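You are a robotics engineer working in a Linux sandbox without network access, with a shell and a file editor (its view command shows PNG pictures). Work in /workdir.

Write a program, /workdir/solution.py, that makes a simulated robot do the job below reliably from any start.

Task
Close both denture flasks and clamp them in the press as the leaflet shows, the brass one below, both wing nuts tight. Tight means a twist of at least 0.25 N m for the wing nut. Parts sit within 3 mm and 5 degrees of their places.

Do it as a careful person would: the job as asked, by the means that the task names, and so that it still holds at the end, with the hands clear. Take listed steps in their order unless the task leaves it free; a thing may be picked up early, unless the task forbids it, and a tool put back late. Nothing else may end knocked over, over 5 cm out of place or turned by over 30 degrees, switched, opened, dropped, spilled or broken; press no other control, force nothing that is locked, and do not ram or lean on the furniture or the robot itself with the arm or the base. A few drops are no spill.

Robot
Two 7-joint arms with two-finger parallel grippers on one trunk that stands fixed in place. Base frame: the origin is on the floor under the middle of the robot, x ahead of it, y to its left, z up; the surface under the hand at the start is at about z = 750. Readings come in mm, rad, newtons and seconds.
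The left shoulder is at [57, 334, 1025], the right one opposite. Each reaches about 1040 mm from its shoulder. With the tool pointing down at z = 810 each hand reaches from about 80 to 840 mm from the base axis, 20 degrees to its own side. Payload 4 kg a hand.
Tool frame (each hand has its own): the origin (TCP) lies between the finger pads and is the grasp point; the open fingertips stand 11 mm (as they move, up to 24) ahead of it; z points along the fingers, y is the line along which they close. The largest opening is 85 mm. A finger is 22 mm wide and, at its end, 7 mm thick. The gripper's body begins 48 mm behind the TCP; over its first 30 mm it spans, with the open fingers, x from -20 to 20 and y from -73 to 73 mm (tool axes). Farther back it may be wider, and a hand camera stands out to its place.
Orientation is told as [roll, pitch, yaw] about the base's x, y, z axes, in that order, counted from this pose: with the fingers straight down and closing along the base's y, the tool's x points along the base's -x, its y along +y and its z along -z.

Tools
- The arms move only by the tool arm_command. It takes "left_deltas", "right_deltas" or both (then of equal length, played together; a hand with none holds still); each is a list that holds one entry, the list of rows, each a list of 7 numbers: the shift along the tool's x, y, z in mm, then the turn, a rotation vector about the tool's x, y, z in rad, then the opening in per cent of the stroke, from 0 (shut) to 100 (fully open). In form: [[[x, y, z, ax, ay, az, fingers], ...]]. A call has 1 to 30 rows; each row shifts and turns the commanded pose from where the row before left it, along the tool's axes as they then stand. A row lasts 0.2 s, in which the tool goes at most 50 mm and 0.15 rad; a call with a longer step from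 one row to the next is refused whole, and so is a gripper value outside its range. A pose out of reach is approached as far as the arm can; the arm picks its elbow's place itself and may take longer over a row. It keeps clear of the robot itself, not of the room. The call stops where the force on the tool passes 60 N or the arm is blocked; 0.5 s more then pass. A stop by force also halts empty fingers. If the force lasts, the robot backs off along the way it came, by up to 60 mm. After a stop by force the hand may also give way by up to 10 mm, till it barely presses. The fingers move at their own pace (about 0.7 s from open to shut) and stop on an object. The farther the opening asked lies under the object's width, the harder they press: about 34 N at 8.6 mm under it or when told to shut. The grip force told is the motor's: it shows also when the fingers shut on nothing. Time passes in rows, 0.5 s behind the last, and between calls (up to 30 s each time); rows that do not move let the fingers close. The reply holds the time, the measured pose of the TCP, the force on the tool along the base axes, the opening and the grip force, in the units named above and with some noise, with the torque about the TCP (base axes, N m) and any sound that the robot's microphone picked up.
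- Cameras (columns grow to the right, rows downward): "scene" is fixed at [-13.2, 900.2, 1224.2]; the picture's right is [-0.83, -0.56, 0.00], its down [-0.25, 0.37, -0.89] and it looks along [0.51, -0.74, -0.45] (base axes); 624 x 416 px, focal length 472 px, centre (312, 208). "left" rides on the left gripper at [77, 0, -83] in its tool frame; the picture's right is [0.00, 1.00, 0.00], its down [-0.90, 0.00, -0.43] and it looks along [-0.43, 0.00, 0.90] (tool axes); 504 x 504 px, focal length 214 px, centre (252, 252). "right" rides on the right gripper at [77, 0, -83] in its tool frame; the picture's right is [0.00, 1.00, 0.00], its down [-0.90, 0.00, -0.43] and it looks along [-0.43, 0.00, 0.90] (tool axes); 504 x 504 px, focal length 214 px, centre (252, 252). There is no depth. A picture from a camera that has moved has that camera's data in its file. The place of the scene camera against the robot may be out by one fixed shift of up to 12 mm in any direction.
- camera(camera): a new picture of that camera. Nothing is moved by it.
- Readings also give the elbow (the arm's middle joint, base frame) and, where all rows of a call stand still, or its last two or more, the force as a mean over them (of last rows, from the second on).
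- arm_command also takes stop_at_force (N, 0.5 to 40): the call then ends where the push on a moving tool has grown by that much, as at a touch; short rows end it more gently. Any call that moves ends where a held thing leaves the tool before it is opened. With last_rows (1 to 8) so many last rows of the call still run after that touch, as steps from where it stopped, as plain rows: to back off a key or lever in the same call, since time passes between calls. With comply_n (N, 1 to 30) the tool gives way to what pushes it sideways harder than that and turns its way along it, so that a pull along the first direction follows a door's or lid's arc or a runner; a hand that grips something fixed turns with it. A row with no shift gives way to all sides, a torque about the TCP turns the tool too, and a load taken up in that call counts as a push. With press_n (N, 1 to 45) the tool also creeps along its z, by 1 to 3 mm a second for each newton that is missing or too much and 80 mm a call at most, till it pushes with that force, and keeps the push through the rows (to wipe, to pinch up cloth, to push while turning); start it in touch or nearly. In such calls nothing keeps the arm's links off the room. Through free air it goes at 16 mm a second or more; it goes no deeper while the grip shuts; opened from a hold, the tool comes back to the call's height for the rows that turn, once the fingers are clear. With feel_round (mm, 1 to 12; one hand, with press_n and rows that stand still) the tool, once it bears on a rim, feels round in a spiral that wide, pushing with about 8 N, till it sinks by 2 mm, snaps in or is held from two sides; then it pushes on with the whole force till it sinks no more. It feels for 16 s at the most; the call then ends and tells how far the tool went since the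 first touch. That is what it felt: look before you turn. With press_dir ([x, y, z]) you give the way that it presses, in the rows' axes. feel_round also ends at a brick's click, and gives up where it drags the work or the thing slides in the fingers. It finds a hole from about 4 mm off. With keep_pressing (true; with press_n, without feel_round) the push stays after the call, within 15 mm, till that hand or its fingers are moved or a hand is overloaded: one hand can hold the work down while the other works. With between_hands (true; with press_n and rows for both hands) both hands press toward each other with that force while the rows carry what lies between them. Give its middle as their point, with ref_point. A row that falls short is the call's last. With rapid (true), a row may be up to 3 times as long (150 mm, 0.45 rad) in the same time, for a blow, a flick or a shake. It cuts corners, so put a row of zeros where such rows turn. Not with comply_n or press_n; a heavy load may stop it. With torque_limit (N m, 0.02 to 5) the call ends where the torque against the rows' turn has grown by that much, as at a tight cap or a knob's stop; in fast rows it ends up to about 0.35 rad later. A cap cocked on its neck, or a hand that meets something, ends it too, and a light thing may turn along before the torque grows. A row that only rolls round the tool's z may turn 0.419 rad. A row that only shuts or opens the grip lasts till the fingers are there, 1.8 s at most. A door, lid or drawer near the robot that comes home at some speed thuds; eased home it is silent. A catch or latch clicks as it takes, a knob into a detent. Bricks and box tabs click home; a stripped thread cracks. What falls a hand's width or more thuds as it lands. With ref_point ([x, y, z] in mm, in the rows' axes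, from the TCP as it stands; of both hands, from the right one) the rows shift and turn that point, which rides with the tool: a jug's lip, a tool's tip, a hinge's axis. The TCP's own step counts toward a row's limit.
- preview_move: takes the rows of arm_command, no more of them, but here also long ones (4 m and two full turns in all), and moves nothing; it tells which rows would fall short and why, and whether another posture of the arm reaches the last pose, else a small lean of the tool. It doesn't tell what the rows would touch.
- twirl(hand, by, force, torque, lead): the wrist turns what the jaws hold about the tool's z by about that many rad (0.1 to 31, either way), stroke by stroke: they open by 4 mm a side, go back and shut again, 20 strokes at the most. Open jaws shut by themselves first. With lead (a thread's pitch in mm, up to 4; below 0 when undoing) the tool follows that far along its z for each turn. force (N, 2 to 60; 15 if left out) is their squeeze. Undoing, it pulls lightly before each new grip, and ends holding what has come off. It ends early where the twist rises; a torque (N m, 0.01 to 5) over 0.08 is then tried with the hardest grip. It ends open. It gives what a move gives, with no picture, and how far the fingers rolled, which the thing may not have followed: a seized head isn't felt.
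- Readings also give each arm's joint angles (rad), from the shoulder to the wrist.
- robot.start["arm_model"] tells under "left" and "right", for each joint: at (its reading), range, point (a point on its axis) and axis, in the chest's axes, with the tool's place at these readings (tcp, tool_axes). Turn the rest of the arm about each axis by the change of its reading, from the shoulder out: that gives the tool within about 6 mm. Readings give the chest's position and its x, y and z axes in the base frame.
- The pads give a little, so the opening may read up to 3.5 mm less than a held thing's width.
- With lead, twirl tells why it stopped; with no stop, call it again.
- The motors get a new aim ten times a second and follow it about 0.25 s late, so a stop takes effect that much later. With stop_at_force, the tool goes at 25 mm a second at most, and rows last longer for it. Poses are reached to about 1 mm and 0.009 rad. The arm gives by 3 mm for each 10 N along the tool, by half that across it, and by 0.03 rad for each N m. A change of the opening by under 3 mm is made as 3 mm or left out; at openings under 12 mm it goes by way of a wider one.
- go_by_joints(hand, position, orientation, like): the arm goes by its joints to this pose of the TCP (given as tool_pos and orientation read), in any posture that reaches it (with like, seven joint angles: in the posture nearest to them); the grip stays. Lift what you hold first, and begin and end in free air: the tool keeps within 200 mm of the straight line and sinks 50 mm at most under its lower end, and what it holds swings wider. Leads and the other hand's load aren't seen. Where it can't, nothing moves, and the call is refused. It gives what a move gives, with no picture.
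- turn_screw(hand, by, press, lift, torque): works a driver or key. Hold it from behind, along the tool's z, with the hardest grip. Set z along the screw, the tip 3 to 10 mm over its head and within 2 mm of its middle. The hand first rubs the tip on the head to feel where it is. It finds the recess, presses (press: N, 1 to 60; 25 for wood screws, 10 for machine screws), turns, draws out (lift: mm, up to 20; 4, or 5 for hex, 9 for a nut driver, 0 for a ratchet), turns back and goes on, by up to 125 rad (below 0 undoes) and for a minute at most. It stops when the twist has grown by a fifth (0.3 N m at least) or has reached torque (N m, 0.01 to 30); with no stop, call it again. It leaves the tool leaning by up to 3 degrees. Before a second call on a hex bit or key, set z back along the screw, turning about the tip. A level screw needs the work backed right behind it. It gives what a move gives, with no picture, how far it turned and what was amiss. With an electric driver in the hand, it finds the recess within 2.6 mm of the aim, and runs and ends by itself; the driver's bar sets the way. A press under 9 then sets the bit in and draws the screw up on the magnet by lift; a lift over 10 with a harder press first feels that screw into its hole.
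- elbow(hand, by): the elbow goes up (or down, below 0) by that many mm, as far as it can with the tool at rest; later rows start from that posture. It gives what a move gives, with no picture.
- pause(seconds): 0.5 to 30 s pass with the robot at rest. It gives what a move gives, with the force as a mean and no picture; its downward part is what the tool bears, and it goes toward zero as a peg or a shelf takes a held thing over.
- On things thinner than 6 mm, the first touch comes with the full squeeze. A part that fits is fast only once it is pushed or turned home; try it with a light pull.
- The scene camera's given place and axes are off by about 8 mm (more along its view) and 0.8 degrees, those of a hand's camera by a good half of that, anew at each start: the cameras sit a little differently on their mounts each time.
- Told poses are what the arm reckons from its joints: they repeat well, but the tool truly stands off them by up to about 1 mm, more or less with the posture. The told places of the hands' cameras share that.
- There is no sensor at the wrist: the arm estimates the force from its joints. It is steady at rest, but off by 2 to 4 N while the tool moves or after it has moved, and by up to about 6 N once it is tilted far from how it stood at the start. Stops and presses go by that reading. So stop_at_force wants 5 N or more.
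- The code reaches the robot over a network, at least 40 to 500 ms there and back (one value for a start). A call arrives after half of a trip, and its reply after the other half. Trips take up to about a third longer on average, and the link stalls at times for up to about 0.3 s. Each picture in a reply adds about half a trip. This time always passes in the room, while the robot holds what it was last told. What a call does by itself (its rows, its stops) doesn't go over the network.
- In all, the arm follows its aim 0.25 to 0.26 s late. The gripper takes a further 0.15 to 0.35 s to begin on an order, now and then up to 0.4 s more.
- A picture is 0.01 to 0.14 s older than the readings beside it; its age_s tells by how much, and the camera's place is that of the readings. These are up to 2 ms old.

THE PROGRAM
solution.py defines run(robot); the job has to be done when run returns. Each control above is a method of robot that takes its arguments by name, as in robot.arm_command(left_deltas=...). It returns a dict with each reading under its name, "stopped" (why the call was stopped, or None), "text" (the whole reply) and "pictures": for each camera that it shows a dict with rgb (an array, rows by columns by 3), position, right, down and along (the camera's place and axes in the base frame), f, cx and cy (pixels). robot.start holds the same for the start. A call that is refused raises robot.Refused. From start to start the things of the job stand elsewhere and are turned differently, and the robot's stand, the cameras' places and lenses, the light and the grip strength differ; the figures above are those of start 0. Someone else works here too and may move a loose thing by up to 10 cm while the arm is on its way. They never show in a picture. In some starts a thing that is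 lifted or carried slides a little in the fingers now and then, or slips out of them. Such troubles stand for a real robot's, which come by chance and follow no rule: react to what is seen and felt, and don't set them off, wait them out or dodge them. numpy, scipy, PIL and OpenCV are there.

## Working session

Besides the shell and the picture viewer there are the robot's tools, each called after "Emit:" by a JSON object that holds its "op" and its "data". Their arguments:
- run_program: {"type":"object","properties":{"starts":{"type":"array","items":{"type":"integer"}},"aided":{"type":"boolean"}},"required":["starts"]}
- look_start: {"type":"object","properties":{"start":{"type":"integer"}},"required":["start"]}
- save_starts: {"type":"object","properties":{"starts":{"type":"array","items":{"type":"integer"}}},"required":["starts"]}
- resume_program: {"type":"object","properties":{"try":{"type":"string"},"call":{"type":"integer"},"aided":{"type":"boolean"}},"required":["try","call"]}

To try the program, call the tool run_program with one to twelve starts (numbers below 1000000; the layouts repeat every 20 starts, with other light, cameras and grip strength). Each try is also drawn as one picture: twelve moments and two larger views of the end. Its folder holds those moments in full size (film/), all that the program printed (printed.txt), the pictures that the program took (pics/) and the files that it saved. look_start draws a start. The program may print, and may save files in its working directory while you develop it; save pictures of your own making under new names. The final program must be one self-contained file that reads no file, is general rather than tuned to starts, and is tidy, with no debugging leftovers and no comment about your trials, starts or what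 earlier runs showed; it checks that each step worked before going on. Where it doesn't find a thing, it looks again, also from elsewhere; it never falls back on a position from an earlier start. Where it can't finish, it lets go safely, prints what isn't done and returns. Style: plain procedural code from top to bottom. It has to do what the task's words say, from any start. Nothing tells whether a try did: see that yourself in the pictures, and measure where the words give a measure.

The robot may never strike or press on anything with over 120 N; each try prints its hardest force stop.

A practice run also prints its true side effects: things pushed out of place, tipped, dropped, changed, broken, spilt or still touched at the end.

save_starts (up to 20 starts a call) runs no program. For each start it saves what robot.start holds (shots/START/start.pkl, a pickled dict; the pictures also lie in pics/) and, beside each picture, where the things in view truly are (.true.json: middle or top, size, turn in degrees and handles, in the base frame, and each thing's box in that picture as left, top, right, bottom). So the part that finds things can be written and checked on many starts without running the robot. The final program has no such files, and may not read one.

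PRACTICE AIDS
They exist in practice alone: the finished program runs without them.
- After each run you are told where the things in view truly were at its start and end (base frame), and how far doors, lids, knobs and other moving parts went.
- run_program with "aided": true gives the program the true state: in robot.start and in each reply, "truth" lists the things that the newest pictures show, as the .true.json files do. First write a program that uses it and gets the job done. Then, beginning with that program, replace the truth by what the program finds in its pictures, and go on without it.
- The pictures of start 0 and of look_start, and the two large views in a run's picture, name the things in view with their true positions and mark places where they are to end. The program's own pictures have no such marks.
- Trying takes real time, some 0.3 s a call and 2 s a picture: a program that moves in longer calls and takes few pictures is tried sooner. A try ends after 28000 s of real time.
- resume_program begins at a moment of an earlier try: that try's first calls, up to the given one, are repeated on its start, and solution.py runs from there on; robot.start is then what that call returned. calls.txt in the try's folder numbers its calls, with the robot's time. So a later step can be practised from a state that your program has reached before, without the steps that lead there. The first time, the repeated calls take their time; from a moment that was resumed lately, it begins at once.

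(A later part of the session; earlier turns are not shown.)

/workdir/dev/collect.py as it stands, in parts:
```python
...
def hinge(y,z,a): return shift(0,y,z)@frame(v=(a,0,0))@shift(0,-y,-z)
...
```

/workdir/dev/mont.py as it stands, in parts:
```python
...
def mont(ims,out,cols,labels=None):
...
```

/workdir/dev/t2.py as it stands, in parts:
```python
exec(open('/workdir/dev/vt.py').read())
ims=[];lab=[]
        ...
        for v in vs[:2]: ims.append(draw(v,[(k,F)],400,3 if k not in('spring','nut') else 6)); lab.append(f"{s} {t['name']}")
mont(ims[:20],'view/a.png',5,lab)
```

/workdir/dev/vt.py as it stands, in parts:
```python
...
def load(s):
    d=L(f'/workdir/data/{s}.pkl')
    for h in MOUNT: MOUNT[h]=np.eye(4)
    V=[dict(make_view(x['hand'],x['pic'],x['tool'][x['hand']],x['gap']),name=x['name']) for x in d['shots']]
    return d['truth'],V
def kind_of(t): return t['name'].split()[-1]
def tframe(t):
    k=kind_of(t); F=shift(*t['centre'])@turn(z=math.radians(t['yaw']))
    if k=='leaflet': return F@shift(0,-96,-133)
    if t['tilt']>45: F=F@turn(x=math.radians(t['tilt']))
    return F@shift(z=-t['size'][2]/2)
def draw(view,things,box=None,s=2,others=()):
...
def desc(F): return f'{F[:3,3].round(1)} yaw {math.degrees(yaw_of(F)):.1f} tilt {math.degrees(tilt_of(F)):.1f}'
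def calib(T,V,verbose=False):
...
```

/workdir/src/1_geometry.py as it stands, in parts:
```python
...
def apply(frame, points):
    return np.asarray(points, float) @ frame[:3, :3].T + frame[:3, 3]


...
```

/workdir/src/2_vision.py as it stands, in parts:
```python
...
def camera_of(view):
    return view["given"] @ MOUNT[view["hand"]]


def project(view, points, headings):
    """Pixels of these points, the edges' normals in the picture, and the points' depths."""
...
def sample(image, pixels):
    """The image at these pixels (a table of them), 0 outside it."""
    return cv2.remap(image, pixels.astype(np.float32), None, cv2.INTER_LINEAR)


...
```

Emit:
{"op": "run_program", "data": {"starts": [7,2,4], "aided": true}}

```text
start 7: the program ran to its end; ended at 91 s after 51 calls; force stops 0; side effects: none; picture: runs/023_start7/film.png
truly, at the start (base frame, mm): flask press middle [475.0, 129.0, 843.0], turned -79.0 degrees; brass flask bottom middle [349.0, 593.0, 775.0], turned 102.0 degrees; brass flask ring middle [534.0, 544.0, 775.0], turned 102.0 degrees; brass flask lid middle [522.0, 361.0, 766.0], turned 143.0 degrees; alloy flask bottom middle [317.0, -318.0, 778.0], turned 100.0 degrees; alloy flask ring middle [541.0, -114.0, 775.0], turned -90.0 degrees; alloy flask lid middle [556.0, -317.0, 766.0], turned -132.0 degrees; pressure bar middle [430.0, -310.0, 767.0], turned 98.0 degrees; press spring middle [337.0, 460.0, 769.0], turned -76.0 degrees; press spring middle [352.0, 79.0, 761.0], turned 61.0 degrees; wing nut middle [326.0, 153.0, 763.0], turned -130.0 degrees; wing nut middle [347.0, 295.0, 771.0], turned 65.0 degrees; left flask board middle [465.0, 429.0, 760.0], turned -91.0 degrees; right flask board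 middle [457.0, -184.0, 758.0], turned -90.0 degrees; flask press leaflet middle [785.0, 105.0, 883.0], turned -92.0 degrees
truly, at the end (base frame, mm): flask press middle [475.0, 129.0, 843.0], turned -79.0 degrees; brass flask bottom middle [349.0, 593.0, 775.0], turned 102.0 degrees; brass flask ring middle [476.0, 129.0, 783.0], turned -79.0 degrees; brass flask lid middle [476.0, 129.0, 802.0], turned 101.0 degrees; alloy flask bottom middle [317.0, -318.0, 778.0], turned 100.0 degrees; alloy flask ring middle [541.0, -114.0, 775.0], turned -90.0 degrees; alloy flask lid middle [556.0, -317.0, 766.0], turned -132.0 degrees; pressure bar middle [430.0, -310.0, 767.0], turned 98.0 degrees; press spring middle [337.0, 460.0, 769.0], turned -76.0 degrees; press spring middle [352.0, 79.0, 761.0], turned 61.0 degrees; wing nut middle [326.0, 153.0, 763.0], turned -130.0 degrees; wing nut middle [347.0, 295.0, 771.0], turned 65.0 degrees; right flask board middle [457.0, -184.0, 758.0], turned -90.0 degrees; flask press leaflet middle [785.0, 105.0, 883.0], turned -92.0 degrees; left flask board middle [465.0, 429.0, 760.0], turned -91.0 degrees
home right 7.9 [0.969, 0.363, 1.173, 1.677, -0.344, 1.337, 0.005] [-0.2    0.     0.    -0.     0.001  0.005] None
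home left 16.6 [-0.869, 0.457, -1.204, 1.637, 0.438, 1.354, 0.04] [-0.4   -0.1   -0.1    0.003  0.002  0.   ] None
gap 24.1 ([-2.5, -0.4, -0.9], [0.36, -0.17, -0.11], 38.8) ([0.1, -2.7, -2.9], [0.72, 0.26, -0.01], 24.1)
brass flask ring above ([0.3, -0.8, -3.8], [0.43, -0.18, 0.14], 24.1) [-0.281  0.36   0.228  0.002 -0.002 -0.   ]
fix ('brass flask ring', [475.0, 130.0, 799.0], -78.0, 'tilt', 1, [781.0, 817.0]) -0.017
down [524.0, 137.1, 794.2] [523.9 137.  794.1] ([-0.5, -0.8, 1.4], [0.43, 0.07, 0.13], 24.1)
('brass flask ring', [475.0, 129.0, 783.0], -79.0, 'tilt', 0, [766.0, 800.0])
gap 18.0 20.0
('brass flask lid', [548.0, 398.0, 818.0], 143.0, 'tilt', 67, [758.0, 879.0])
('brass flask lid', [544.0, 391.0, 928.0], 143.0, 'tilt', 76, [866.0, 990.0]) ([0.3, -0.7, -3.7], [0.36, 0.28, 0.08], 18.0)
('brass flask lid', [501.0, 134.0, 870.0], 101.0, 'tilt', 78, [808.0, 933.0]) ([-0.4, -1.8, -4.8], [0.52, -0.11, -0.05], 18.0)
('brass flask lid', [533.0, 140.0, 857.0], 101.0, 'tilt', 79, [795.0, 920.0]) ([-1.3, -3.2, -2.5], [0.7, -0.05, 0.07], 18.0)
58 ('brass flask lid', [509.0, 136.0, 852.0], 101.0, 'tilt', 61, [794.0, 911.0]) ([-4.1, -1.6, 2.2], [0.57, -0.26, 0.04], 18.0)
39 ('brass flask lid', [494.0, 133.0, 839.0], 101.0, 'tilt', 39, [793.0, 884.0]) ([-0.6, -3.1, -1.4], [0.73, -0.18, 0.0], 18.0)
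20 ('brass flask lid', [481.0, 130.0, 822.0], 101.0, 'tilt', 19, [794.0, 850.0]) ([-2.3, -0.6, -2.1], [0.25, -0.34, -0.09], 18.0)
0 ('brass flask lid', [476.0, 129.0, 802.0], 101.0, 'tilt', 0, [794.0, 810.0]) ([-2.0, -1.3, 2.6], [0.44, 0.13, 0.02], 18.0)
('brass flask lid', [476.0, 129.0, 802.0], 101.0, 'tilt', 0, [794.0, 810.0]) [475. 129. 750.]

start 2: the program ran to its end; ended at 85 s after 50 calls; force stops 0; side effects: none; picture: runs/023_start2/film.png
truly, at the start (base frame, mm): flask press middle [588.0, 64.0, 843.0], turned -99.0 degrees; brass flask bottom middle [332.0, 472.0, 778.0], turned -167.0 degrees; brass flask ring middle [571.0, 419.0, 775.0], turned -94.0 degrees; brass flask lid middle [570.0, 278.0, 766.0], turned -94.0 degrees; alloy flask bottom middle [381.0, -170.0, 778.0], turned 58.0 degrees; alloy flask ring middle [571.0, -119.0, 775.0], turned -34.0 degrees; alloy flask lid middle [586.0, -288.0, 766.0], turned 175.0 degrees; pressure bar middle [389.0, -338.0, 767.0], turned 81.0 degrees; press spring middle [746.0, 407.0, 761.0], turned 39.0 degrees; press spring middle [579.0, 182.0, 760.0], turned 170.0 degrees; wing nut middle [445.0, 121.0, 763.0], turned 85.0 degrees; wing nut middle [445.0, 31.0, 763.0], turned 112.0 degrees; left flask board middle [482.0, 355.0, 760.0], turned -94.0 degrees; right flask board middle [505.0, -210.0, 758.0], turned -90.0 degrees; flask press leaflet middle [834.0, 95.0, 883.0], turned -79.0 degrees
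truly, at the end (base frame, mm): flask press middle [588.0, 64.0, 843.0], turned -99.0 degrees; brass flask bottom middle [332.0, 472.0, 778.0], turned -167.0 degrees; brass flask ring middle [588.0, 64.0, 783.0], turned -99.0 degrees; brass flask lid middle [589.0, 64.0, 802.0], turned -99.0 degrees; alloy flask bottom middle [381.0, -170.0, 778.0], turned 58.0 degrees; alloy flask ring middle [571.0, -119.0, 775.0], turned -34.0 degrees; alloy flask lid middle [586.0, -288.0, 766.0], turned 175.0 degrees; pressure bar middle [389.0, -338.0, 767.0], turned 81.0 degrees; press spring middle [746.0, 407.0, 761.0], turned 39.0 degrees; press spring middle [579.0, 182.0, 760.0], turned 170.0 degrees; wing nut middle [445.0, 121.0, 763.0], turned 85.0 degrees; wing nut middle [445.0, 31.0, 763.0], turned 112.0 degrees; right flask board middle [505.0, -210.0, 758.0], turned -90.0 degrees; flask press leaflet middle [834.0, 95.0, 883.0], turned -79.0 degrees; left flask board middle [482.0, 355.0, 760.0], turned -94.0 degrees
home right 7.9 [0.977, 0.365, 1.185, 1.681, -0.349, 1.333, 0.01] [ 0.1   -0.5   -0.5   -0.     0.002  0.   ] None
home left 16.5 [-0.869, 0.457, -1.201, 1.634, 0.433, 1.354, 0.049] [ 0.2    0.1    0.     0.    -0.003  0.004] None
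gap 24.0 ([-0.1, -0.2, 0.1], [0.03, -0.22, -0.05], 38.1) ([0.3, 0.4, -3.7], [-0.02, -0.21, -0.04], 24.0)
brass flask ring above ([1.2, 0.6, -2.9], [0.02, -0.12, 0.0], 24.0) [ 0.116  0.022  0.028 -0.004 -0.003 -0.001]
fix ('brass flask ring', [588.0, 64.0, 799.0], -100.0, 'tilt', 0, [781.0, 816.0]) 0.017
down [637.7, 56.6, 794.4] [637.6  57.1 794.1] ([-1.1, 1.0, 3.4], [0.17, -0.05, 0.13], 24.0)
('brass flask ring', [588.0, 64.0, 783.0], -99.0, 'tilt', 0, [766.0, 800.0])
gap 17.9 25.0
('brass flask lid', [629.0, 274.0, 829.0], -94.0, 'tilt', 46, [778.0, 879.0])
('brass flask lid', [613.0, 275.0, 930.0], -94.0, 'tilt', 70, [869.0, 991.0]) ([-0.7, -0.1, -3.8], [0.04, -0.17, -0.05], 17.9)
('brass flask lid', [618.0, 60.0, 872.0], -99.0, 'tilt', 74, [810.0, 934.0]) ([-0.7, 0.3, -3.2], [-0.05, -0.19, 0.0], 17.9)
('brass flask lid', [642.0, 56.0, 857.0], -99.0, 'tilt', 74, [795.0, 919.0]) ([0.6, 0.5, -2.8], [-0.04, -0.04, -0.01], 17.9)
56 ('brass flask lid', [621.0, 59.0, 850.0], -99.0, 'tilt', 56, [794.0, 906.0]) ([0.2, -0.6, 0.4], [0.05, 0.04, 0.02], 17.9)
37 ('brass flask lid', [605.0, 62.0, 838.0], -99.0, 'tilt', 37, [794.0, 881.0]) ([-0.3, 1.2, -1.5], [-0.05, 0.08, 0.02], 17.9)
18 ('brass flask lid', [594.0, 63.0, 821.0], -99.0, 'tilt', 18, [794.0, 847.0]) ([0.0, -1.1, -1.1], [0.02, 0.06, -0.17], 17.9)
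0 ('brass flask lid', [589.0, 64.0, 802.0], -99.0, 'tilt', 0, [794.0, 810.0]) ([-1.8, 0.7, 2.1], [-0.17, -0.09, -0.13], 17.9)
('brass flask lid', [589.0, 64.0, 802.0], -99.0, 'tilt', 0, [794.0, 810.0]) [588.  64. 750.]

start 4: the program ran to its end; ended at 81 s after 50 calls; force stops 0; side effects: none; picture: runs/023_start4/film.png
truly, at the start (base frame, mm): flask press middle [464.0, 102.0, 843.0], turned -97.0 degrees; brass flask bottom middle [281.0, 246.0, 778.0], turned -109.0 degrees; brass flask ring middle [579.0, 486.0, 774.0], turned -102.0 degrees; brass flask lid middle [472.0, 292.0, 766.0], turned 0.0 degrees; alloy flask bottom middle [299.0, 12.0, 775.0], turned 90.0 degrees; alloy flask ring middle [532.0, -115.0, 775.0], turned 3.0 degrees; alloy flask lid middle [519.0, -290.0, 766.0], turned 76.0 degrees; pressure bar middle [328.0, -224.0, 770.0], turned 123.0 degrees; press spring middle [479.0, 420.0, 769.0], turned 132.0 degrees; press spring middle [571.0, 134.0, 761.0], turned -133.0 degrees; wing nut middle [248.0, 91.0, 763.0], turned -157.0 degrees; wing nut middle [350.0, 560.0, 763.0], turned -159.0 degrees; right flask board middle [400.0, -167.0, 758.0], turned -94.0 degrees; left flask board middle [405.0, 390.0, 760.0], turned -90.0 degrees; flask press leaflet middle [711.0, 147.0, 883.0], turned -89.0 degrees
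truly, at the end (base frame, mm): flask press middle [464.0, 102.0, 843.0], turned -97.0 degrees; brass flask bottom middle [281.0, 246.0, 778.0], turned -109.0 degrees; brass flask ring middle [463.0, 102.0, 783.0], turned -97.0 degrees; brass flask lid middle [463.0, 102.0, 802.0], turned 83.0 degrees; alloy flask bottom middle [299.0, 12.0, 775.0], turned 90.0 degrees; alloy flask ring middle [532.0, -115.0, 775.0], turned 3.0 degrees; alloy flask lid middle [519.0, -290.0, 766.0], turned 76.0 degrees; pressure bar middle [328.0, -224.0, 770.0], turned 123.0 degrees; press spring middle [479.0, 420.0, 769.0], turned 132.0 degrees; press spring middle [571.0, 134.0, 761.0], turned -133.0 degrees; wing nut middle [248.0, 91.0, 763.0], turned -157.0 degrees; wing nut middle [350.0, 560.0, 763.0], turned -159.0 degrees; right flask board middle [400.0, -167.0, 758.0], turned -94.0 degrees; flask press leaflet middle [711.0, 147.0, 883.0], turned -89.0 degrees; left flask board middle [405.0, 390.0, 760.0], turned -90.0 degrees
home right 7.9 [0.981, 0.365, 1.19, 1.684, -0.351, 1.333, 0.016] [-0.5   -0.2   -0.2    0.004  0.003  0.001] None
home left 17.0 [-0.878, 0.454, -1.21, 1.642, 0.436, 1.346, 0.049] [-0.2    0.1   -0.4   -0.005  0.    -0.004] None
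gap 24.8 ([1.0, -0.5, 0.3], [-0.09, 0.21, 0.12], 38.4) ([0.4, -1.2, -3.8], [0.06, -0.02, -0.02], 23.9)
brass flask ring above ([0.0, 0.2, -5.1], [0.07, -0.03, 0.15], 23.9) [-0.027 -0.607  0.528 -0.002  0.004 -0.   ]
fix ('brass flask ring', [464.0, 102.0, 794.0], -97.0, 'tilt', 0, [777.0, 812.0]) 0.0
STOP stopped in row 6 (left hand): the force on the tool changed by as much []
down [514.0, 95.5, 799.9] [513.6  95.3 794.1] ([-0.4, 0.4, -3.6], [-0.03, -0.04, 0.2], 23.9)
('brass flask ring', [464.0, 102.0, 783.0], -97.0, 'tilt', 0, [766.0, 800.0])
gap 18.1 26.6
('brass flask lid', [472.0, 227.0, 843.0], 0.0, 'tilt', 30, [804.0, 881.0])
('brass flask lid', [471.0, 229.0, 951.0], 0.0, 'tilt', 36, [907.0, 994.0]) ([0.3, -0.1, -3.8], [0.07, 0.08, 0.02], 18.1)
('brass flask lid', [499.0, 97.0, 876.0], 83.0, 'tilt', 64, [817.0, 936.0]) ([0.9, -0.7, -3.6], [0.17, 0.22, 0.21], 18.1)
('brass flask lid', [504.0, 97.0, 854.0], 83.0, 'tilt', 65, [795.0, 914.0]) ([0.4, -1.0, -2.2], [0.21, 0.27, 0.32], 18.1)
48 ('brass flask lid', [487.0, 99.0, 846.0], 83.0, 'tilt', 49, [794.0, 898.0]) ([1.3, -0.4, -1.3], [0.18, -0.02, 0.11], 18.1)
32 ('brass flask lid', [475.0, 101.0, 834.0], 83.0, 'tilt', 32, [794.0, 874.0]) ([0.2, 0.0, 0.9], [0.03, 0.07, 0.08], 18.1)
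16 ('brass flask lid', [466.0, 102.0, 818.0], 83.0, 'tilt', 15, [794.0, 843.0]) ([1.9, 0.5, 0.0], [0.0, 0.22, 0.28], 18.1)
0 ('brass flask lid', [463.0, 102.0, 802.0], 83.0, 'tilt', 0, [794.0, 811.0]) ([2.5, 0.0, 3.0], [0.07, 0.06, 0.4], 18.1)
('brass flask lid', [463.0, 102.0, 802.0], 83.0, 'tilt', 0, [794.0, 810.0]) [464. 102. 750.]
```

```bash
cd /workdir
cat > dev/t4.py <<'E'
exec(open('/workdir/dev/vt.py').read())
X,Y=np.meshgrid(np.arange(150,900,2.),np.arange(-680,720,2.),indexing='ij')
ims=[]
for s in (0,1,14,18):
    T,V=load(s); P=calib(T,V)
    acc=0;W=0
    for h in MOUNT:
        st={}
        for v in V:
            if v['hand']!=h: continue
            lg=np.log(cv2.GaussianBlur(v['rgb'],(0,0),.8)+6); ch=np.dstack([lg[...,0]-lg[...,1],lg[...,1]-lg[...,2],lg[...,1]])
            for t in T:
                k=kind_of(t)
                if t['tilt']>3: continue
                for nm,pr in ((t['name'],SHAPES[k]['probes']),)+((('gum',GUM),) if k=='bottom' else ())+((('table',np.array([[0,-85,0],[0,85,0],[30,85,0],[-30,-85,0.]])),) if k=='press' else ()):
                    p=apply(tframe(t),pr); px,_,d=project(v,p,p); ok=(sample(v['free'],px[None])[0]>.9)&(d[:,0]<420)
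                    st.setdefault(nm,[]).append(sample(ch,px[None])[0][ok])
            if v['name'] in('survey','press'):
                p=np.dstack([X,Y,0*X+758]); px,_,d=project(v,p,p); c=camera_of(v)[:3,3]
                w=sample(v['free'],px)*(d[...,0]>30)*((c[2]-758)/norm(p-c,axis=2))**24
                acc=acc+w[...,None]*sample(v['rgb'],px); W=W+w
        ref=np.median(np.concatenate(st['table']),0)
        print(s,h,'table',ref,' | '.join(f"{k.replace('flask ','')} {np.percentile(a-ref,[15,85],0)[:,:2].T.round(2).tolist()}" for k,a in ((k,np.concatenate(a).astype(float)) for k,a in st.items()) if len(a)>20 and k in('flask press','brass flask lid','alloy flask ring','gum','left flask board','press spring','flask press leaflet','table')))
    ims.append((acc/(W[...,None]+1e-30))[::-1,::-1].astype(np.uint8))
mont(ims,'view/a.png',2)
E
python3 dev/t4.py
```

```text
0 left table [0.11 0.19 5.21] press [[-0.31, -0.22], [-0.4, -0.34]] | table [[-0.01, 0.01], [-0.01, 0.01]] | gum [[0.01, 0.47], [-0.13, -0.02]] | brass lid [[-0.1, 0.14], [-0.06, 0.55]] | alloy ring [[-0.09, -0.07], [-0.17, -0.13]] | press spring [[0.04, 0.17], [0.43, 0.9]] | left board [[-0.1, -0.03], [-0.19, -0.01]] | press leaflet [[-0.05, -0.04], [-0.12, -0.1]]
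0 right table [0.11 0.18 5.34] press [[-0.25, -0.2], [-0.35, -0.31]] | gum [[0.04, 0.47], [-0.14, -0.01]] | brass lid [[-0.11, -0.02], [-0.15, 0.31]] | alloy ring [[-0.11, -0.07], [-0.17, -0.14]] | press spring [[0.03, 0.17], [0.55, 0.87]] | left board [[-0.09, -0.07], [-0.18, -0.13]] | press leaflet [[-0.1, -0.04], [-0.11, -0.1]]
1 left table [0.1  0.25 5.18] press [[-0.33, -0.22], [-0.41, -0.34]] | table [[-0.0, 0.01], [-0.01, 0.01]] | gum [[0.1, 0.56], [-0.16, -0.03]] | brass lid [[-0.08, 0.14], [0.04, 0.62]] | alloy ring [[-0.09, -0.08], [-0.17, -0.16]] | press spring [[0.12, 0.18], [0.7, 0.94]] | press leaflet [[-0.05, -0.04], [-0.13, -0.11]] | left board [[-0.09, -0.07], [-0.19, -0.17]]
1 right table [0.2  0.31 5.2 ] press [[-0.27, -0.2], [-0.37, -0.31]] | gum [[0.02, 0.47], [-0.13, -0.0]] | brass lid [[-0.16, 0.04], [-0.08, 0.39]] | alloy ring [[-0.13, -0.09], [-0.22, -0.16]] | press spring [[0.1, 0.2], [0.54, 1.04]] | press leaflet [[-0.06, -0.04], [-0.12, -0.11]] | left board [[-0.08, -0.06], [-0.18, -0.13]]
14 left table [0.05 0.12 4.94] press [[-0.3, -0.21], [-0.39, -0.34]] | gum [[0.01, 0.26], [-0.09, -0.01]] | brass lid [[0.02, 0.14], [0.28, 0.58]] | alloy ring [[-0.09, -0.07], [-0.17, -0.15]] | press spring [[0.11, 0.18], [0.57, 0.84]] | left board [[-0.11, -0.09], [-0.21, -0.19]]
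14 right table [0.05 0.1  4.99] press [[-0.28, -0.21], [-0.38, -0.34]] | gum [[0.03, 0.27], [-0.07, -0.0]] | brass lid [[-0.01, 0.09], [0.26, 0.43]] | alloy ring [[-0.08, -0.07], [-0.16, -0.14]] | left board [[-0.11, -0.02], [-0.21, -0.07]]
18 left table [0.04 0.12 5.14] press [[-0.34, -0.22], [-0.41, -0.34]] | table [[-0.0, 0.0], [-0.01, 0.01]] | gum [[0.05, 0.54], [-0.19, -0.02]] | brass lid [[-0.03, 0.14], [0.08, 0.59]] | alloy ring [[-0.09, -0.08], [-0.16, -0.15]] | press spring [[0.1, 0.17], [0.44, 0.93]] | left board [[-0.1, 0.02], [-0.19, -0.01]] | press leaflet [[-0.05, -0.04], [-0.11, -0.1]]
18 right table [0.05 0.13 5.08] press [[-0.27, -0.21], [-0.36, -0.33]] | gum [[0.01, 0.48], [-0.16, -0.01]] | brass lid [[-0.04, 0.1], [0.17, 0.48]] | alloy ring [[-0.08, -0.06], [-0.16, -0.14]] | press spring [[0.11, 0.18], [0.41, 0.94]] | left board [[-0.09, -0.0], [-0.19, 0.33]] | press leaflet [[-0.04, -0.04], [-0.11, -0.1]]
```

View /workdir/view/a.png

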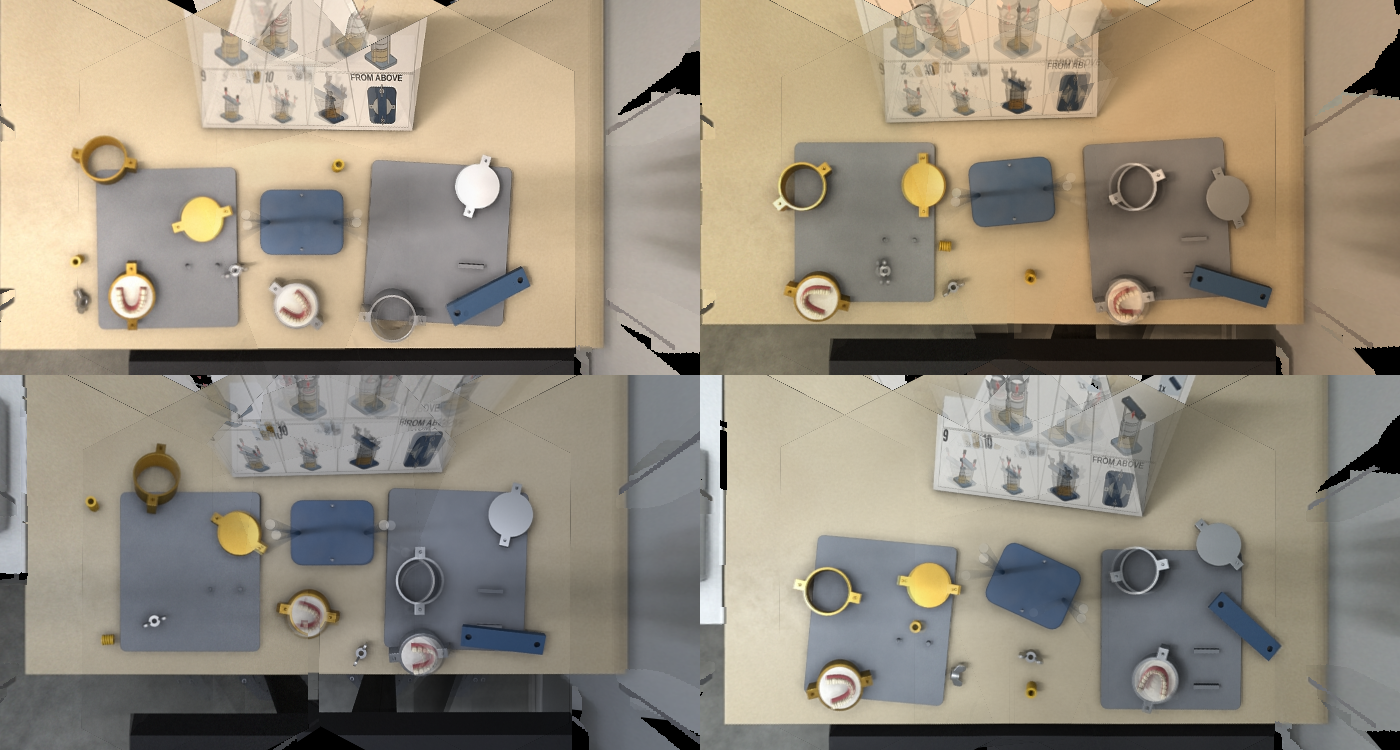

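```bash
cd /workdir; cat > dev/t5.py <<'E'
exec(open('/workdir/dev/vt.py').read())
from mont import ortho,grid
ims=[]
for s in (0,14,18):
    T,V=load(s); P=calib(T,V)
    for t in T:
        k=kind_of(t)
        if k not in('board','leaflet'): continue
        vs=[v for v in V if v['name'] in('survey','press')]
        F,sc,n=fit(k,tframe(t),vs,widths=(8,5,3,2,1.2),slack=(20,20,.3,1e-4,1e-4,.3) if k=='board' else (20,20,5,.1,.1,.3))
        print(s,t['name'],desc(F),t['centre'],t['yaw'],round(sc,2))
        if k=='board':
            c=apply(F,[0,0,0]); best=None
            side=1 if c[1]>0 else -1
            X,Y=np.meshgrid(np.arange(-140,140,.5),np.arange(-160,160,.5)[::-1]); p=apply(F,np.dstack([X,Y,0*X+(20 if side>0 else 16)]))
            acc=0;W=0
            for v in vs:
                px,_,d=project(v,p,p); e=camera_of(v)[:3,3]; w=sample(v['free'],px)*((e[2]-758)/norm(p-e,axis=2))**12; acc=acc+w[...,None]*sample(v['rgb'],px); W=W+w
            im=(acc/(W[...,None]+1e-30)).astype(np.uint8)
            for x in range(0,560,40): im[::4,x]=(0,255,255)
            for y in range(0,640,40): im[y,::4]=(0,255,255)
            ims.append(im)
        elif s!=14:
            v=[v for v in V if v['name']=='press'][0 if s else 2]; ims.append(cv2.resize(draw(v,[(k,F)]),(560,560)))
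mont(ims,'view/a.png',4)
E
python3 dev/t5.py
```

```text
0 right flask board [ 412.5 -156.4  749.7] yaw -93.4 tilt 0.0 [412.0, -157.0, 758.0] -94.0 0.69
0 left flask board [402.5 385.  750.1] yaw -88.9 tilt 0.0 [403.0, 384.0, 760.0] -89.0 0.73
0 flask press leaflet [641.4 104.  753.3] yaw -90.8 tilt 1.9 [739.0, 102.0, 883.0] -91.0 0.85
14 left flask board [505.5 339.  750. ] yaw -89.9 tilt 0.0 [505.0, 340.0, 760.0] -90.0 0.7
14 right flask board [ 509.1 -194.   750. ] yaw -92.0 tilt 0.0 [508.0, -194.0, 758.0] -92.0 0.64
18 left flask board [408.2 358.2 750.2] yaw -95.3 tilt 0.0 [408.0, 358.0, 760.0] -95.0 0.74
18 right flask board [ 389.6 -223.8  750. ] yaw -90.5 tilt 0.0 [390.0, -224.0, 758.0] -90.0 0.72
18 flask press leaflet [643.8  43.3 752.9] yaw -97.4 tilt 1.9 [740.0, 31.0, 883.0] -97.0 0.9
```

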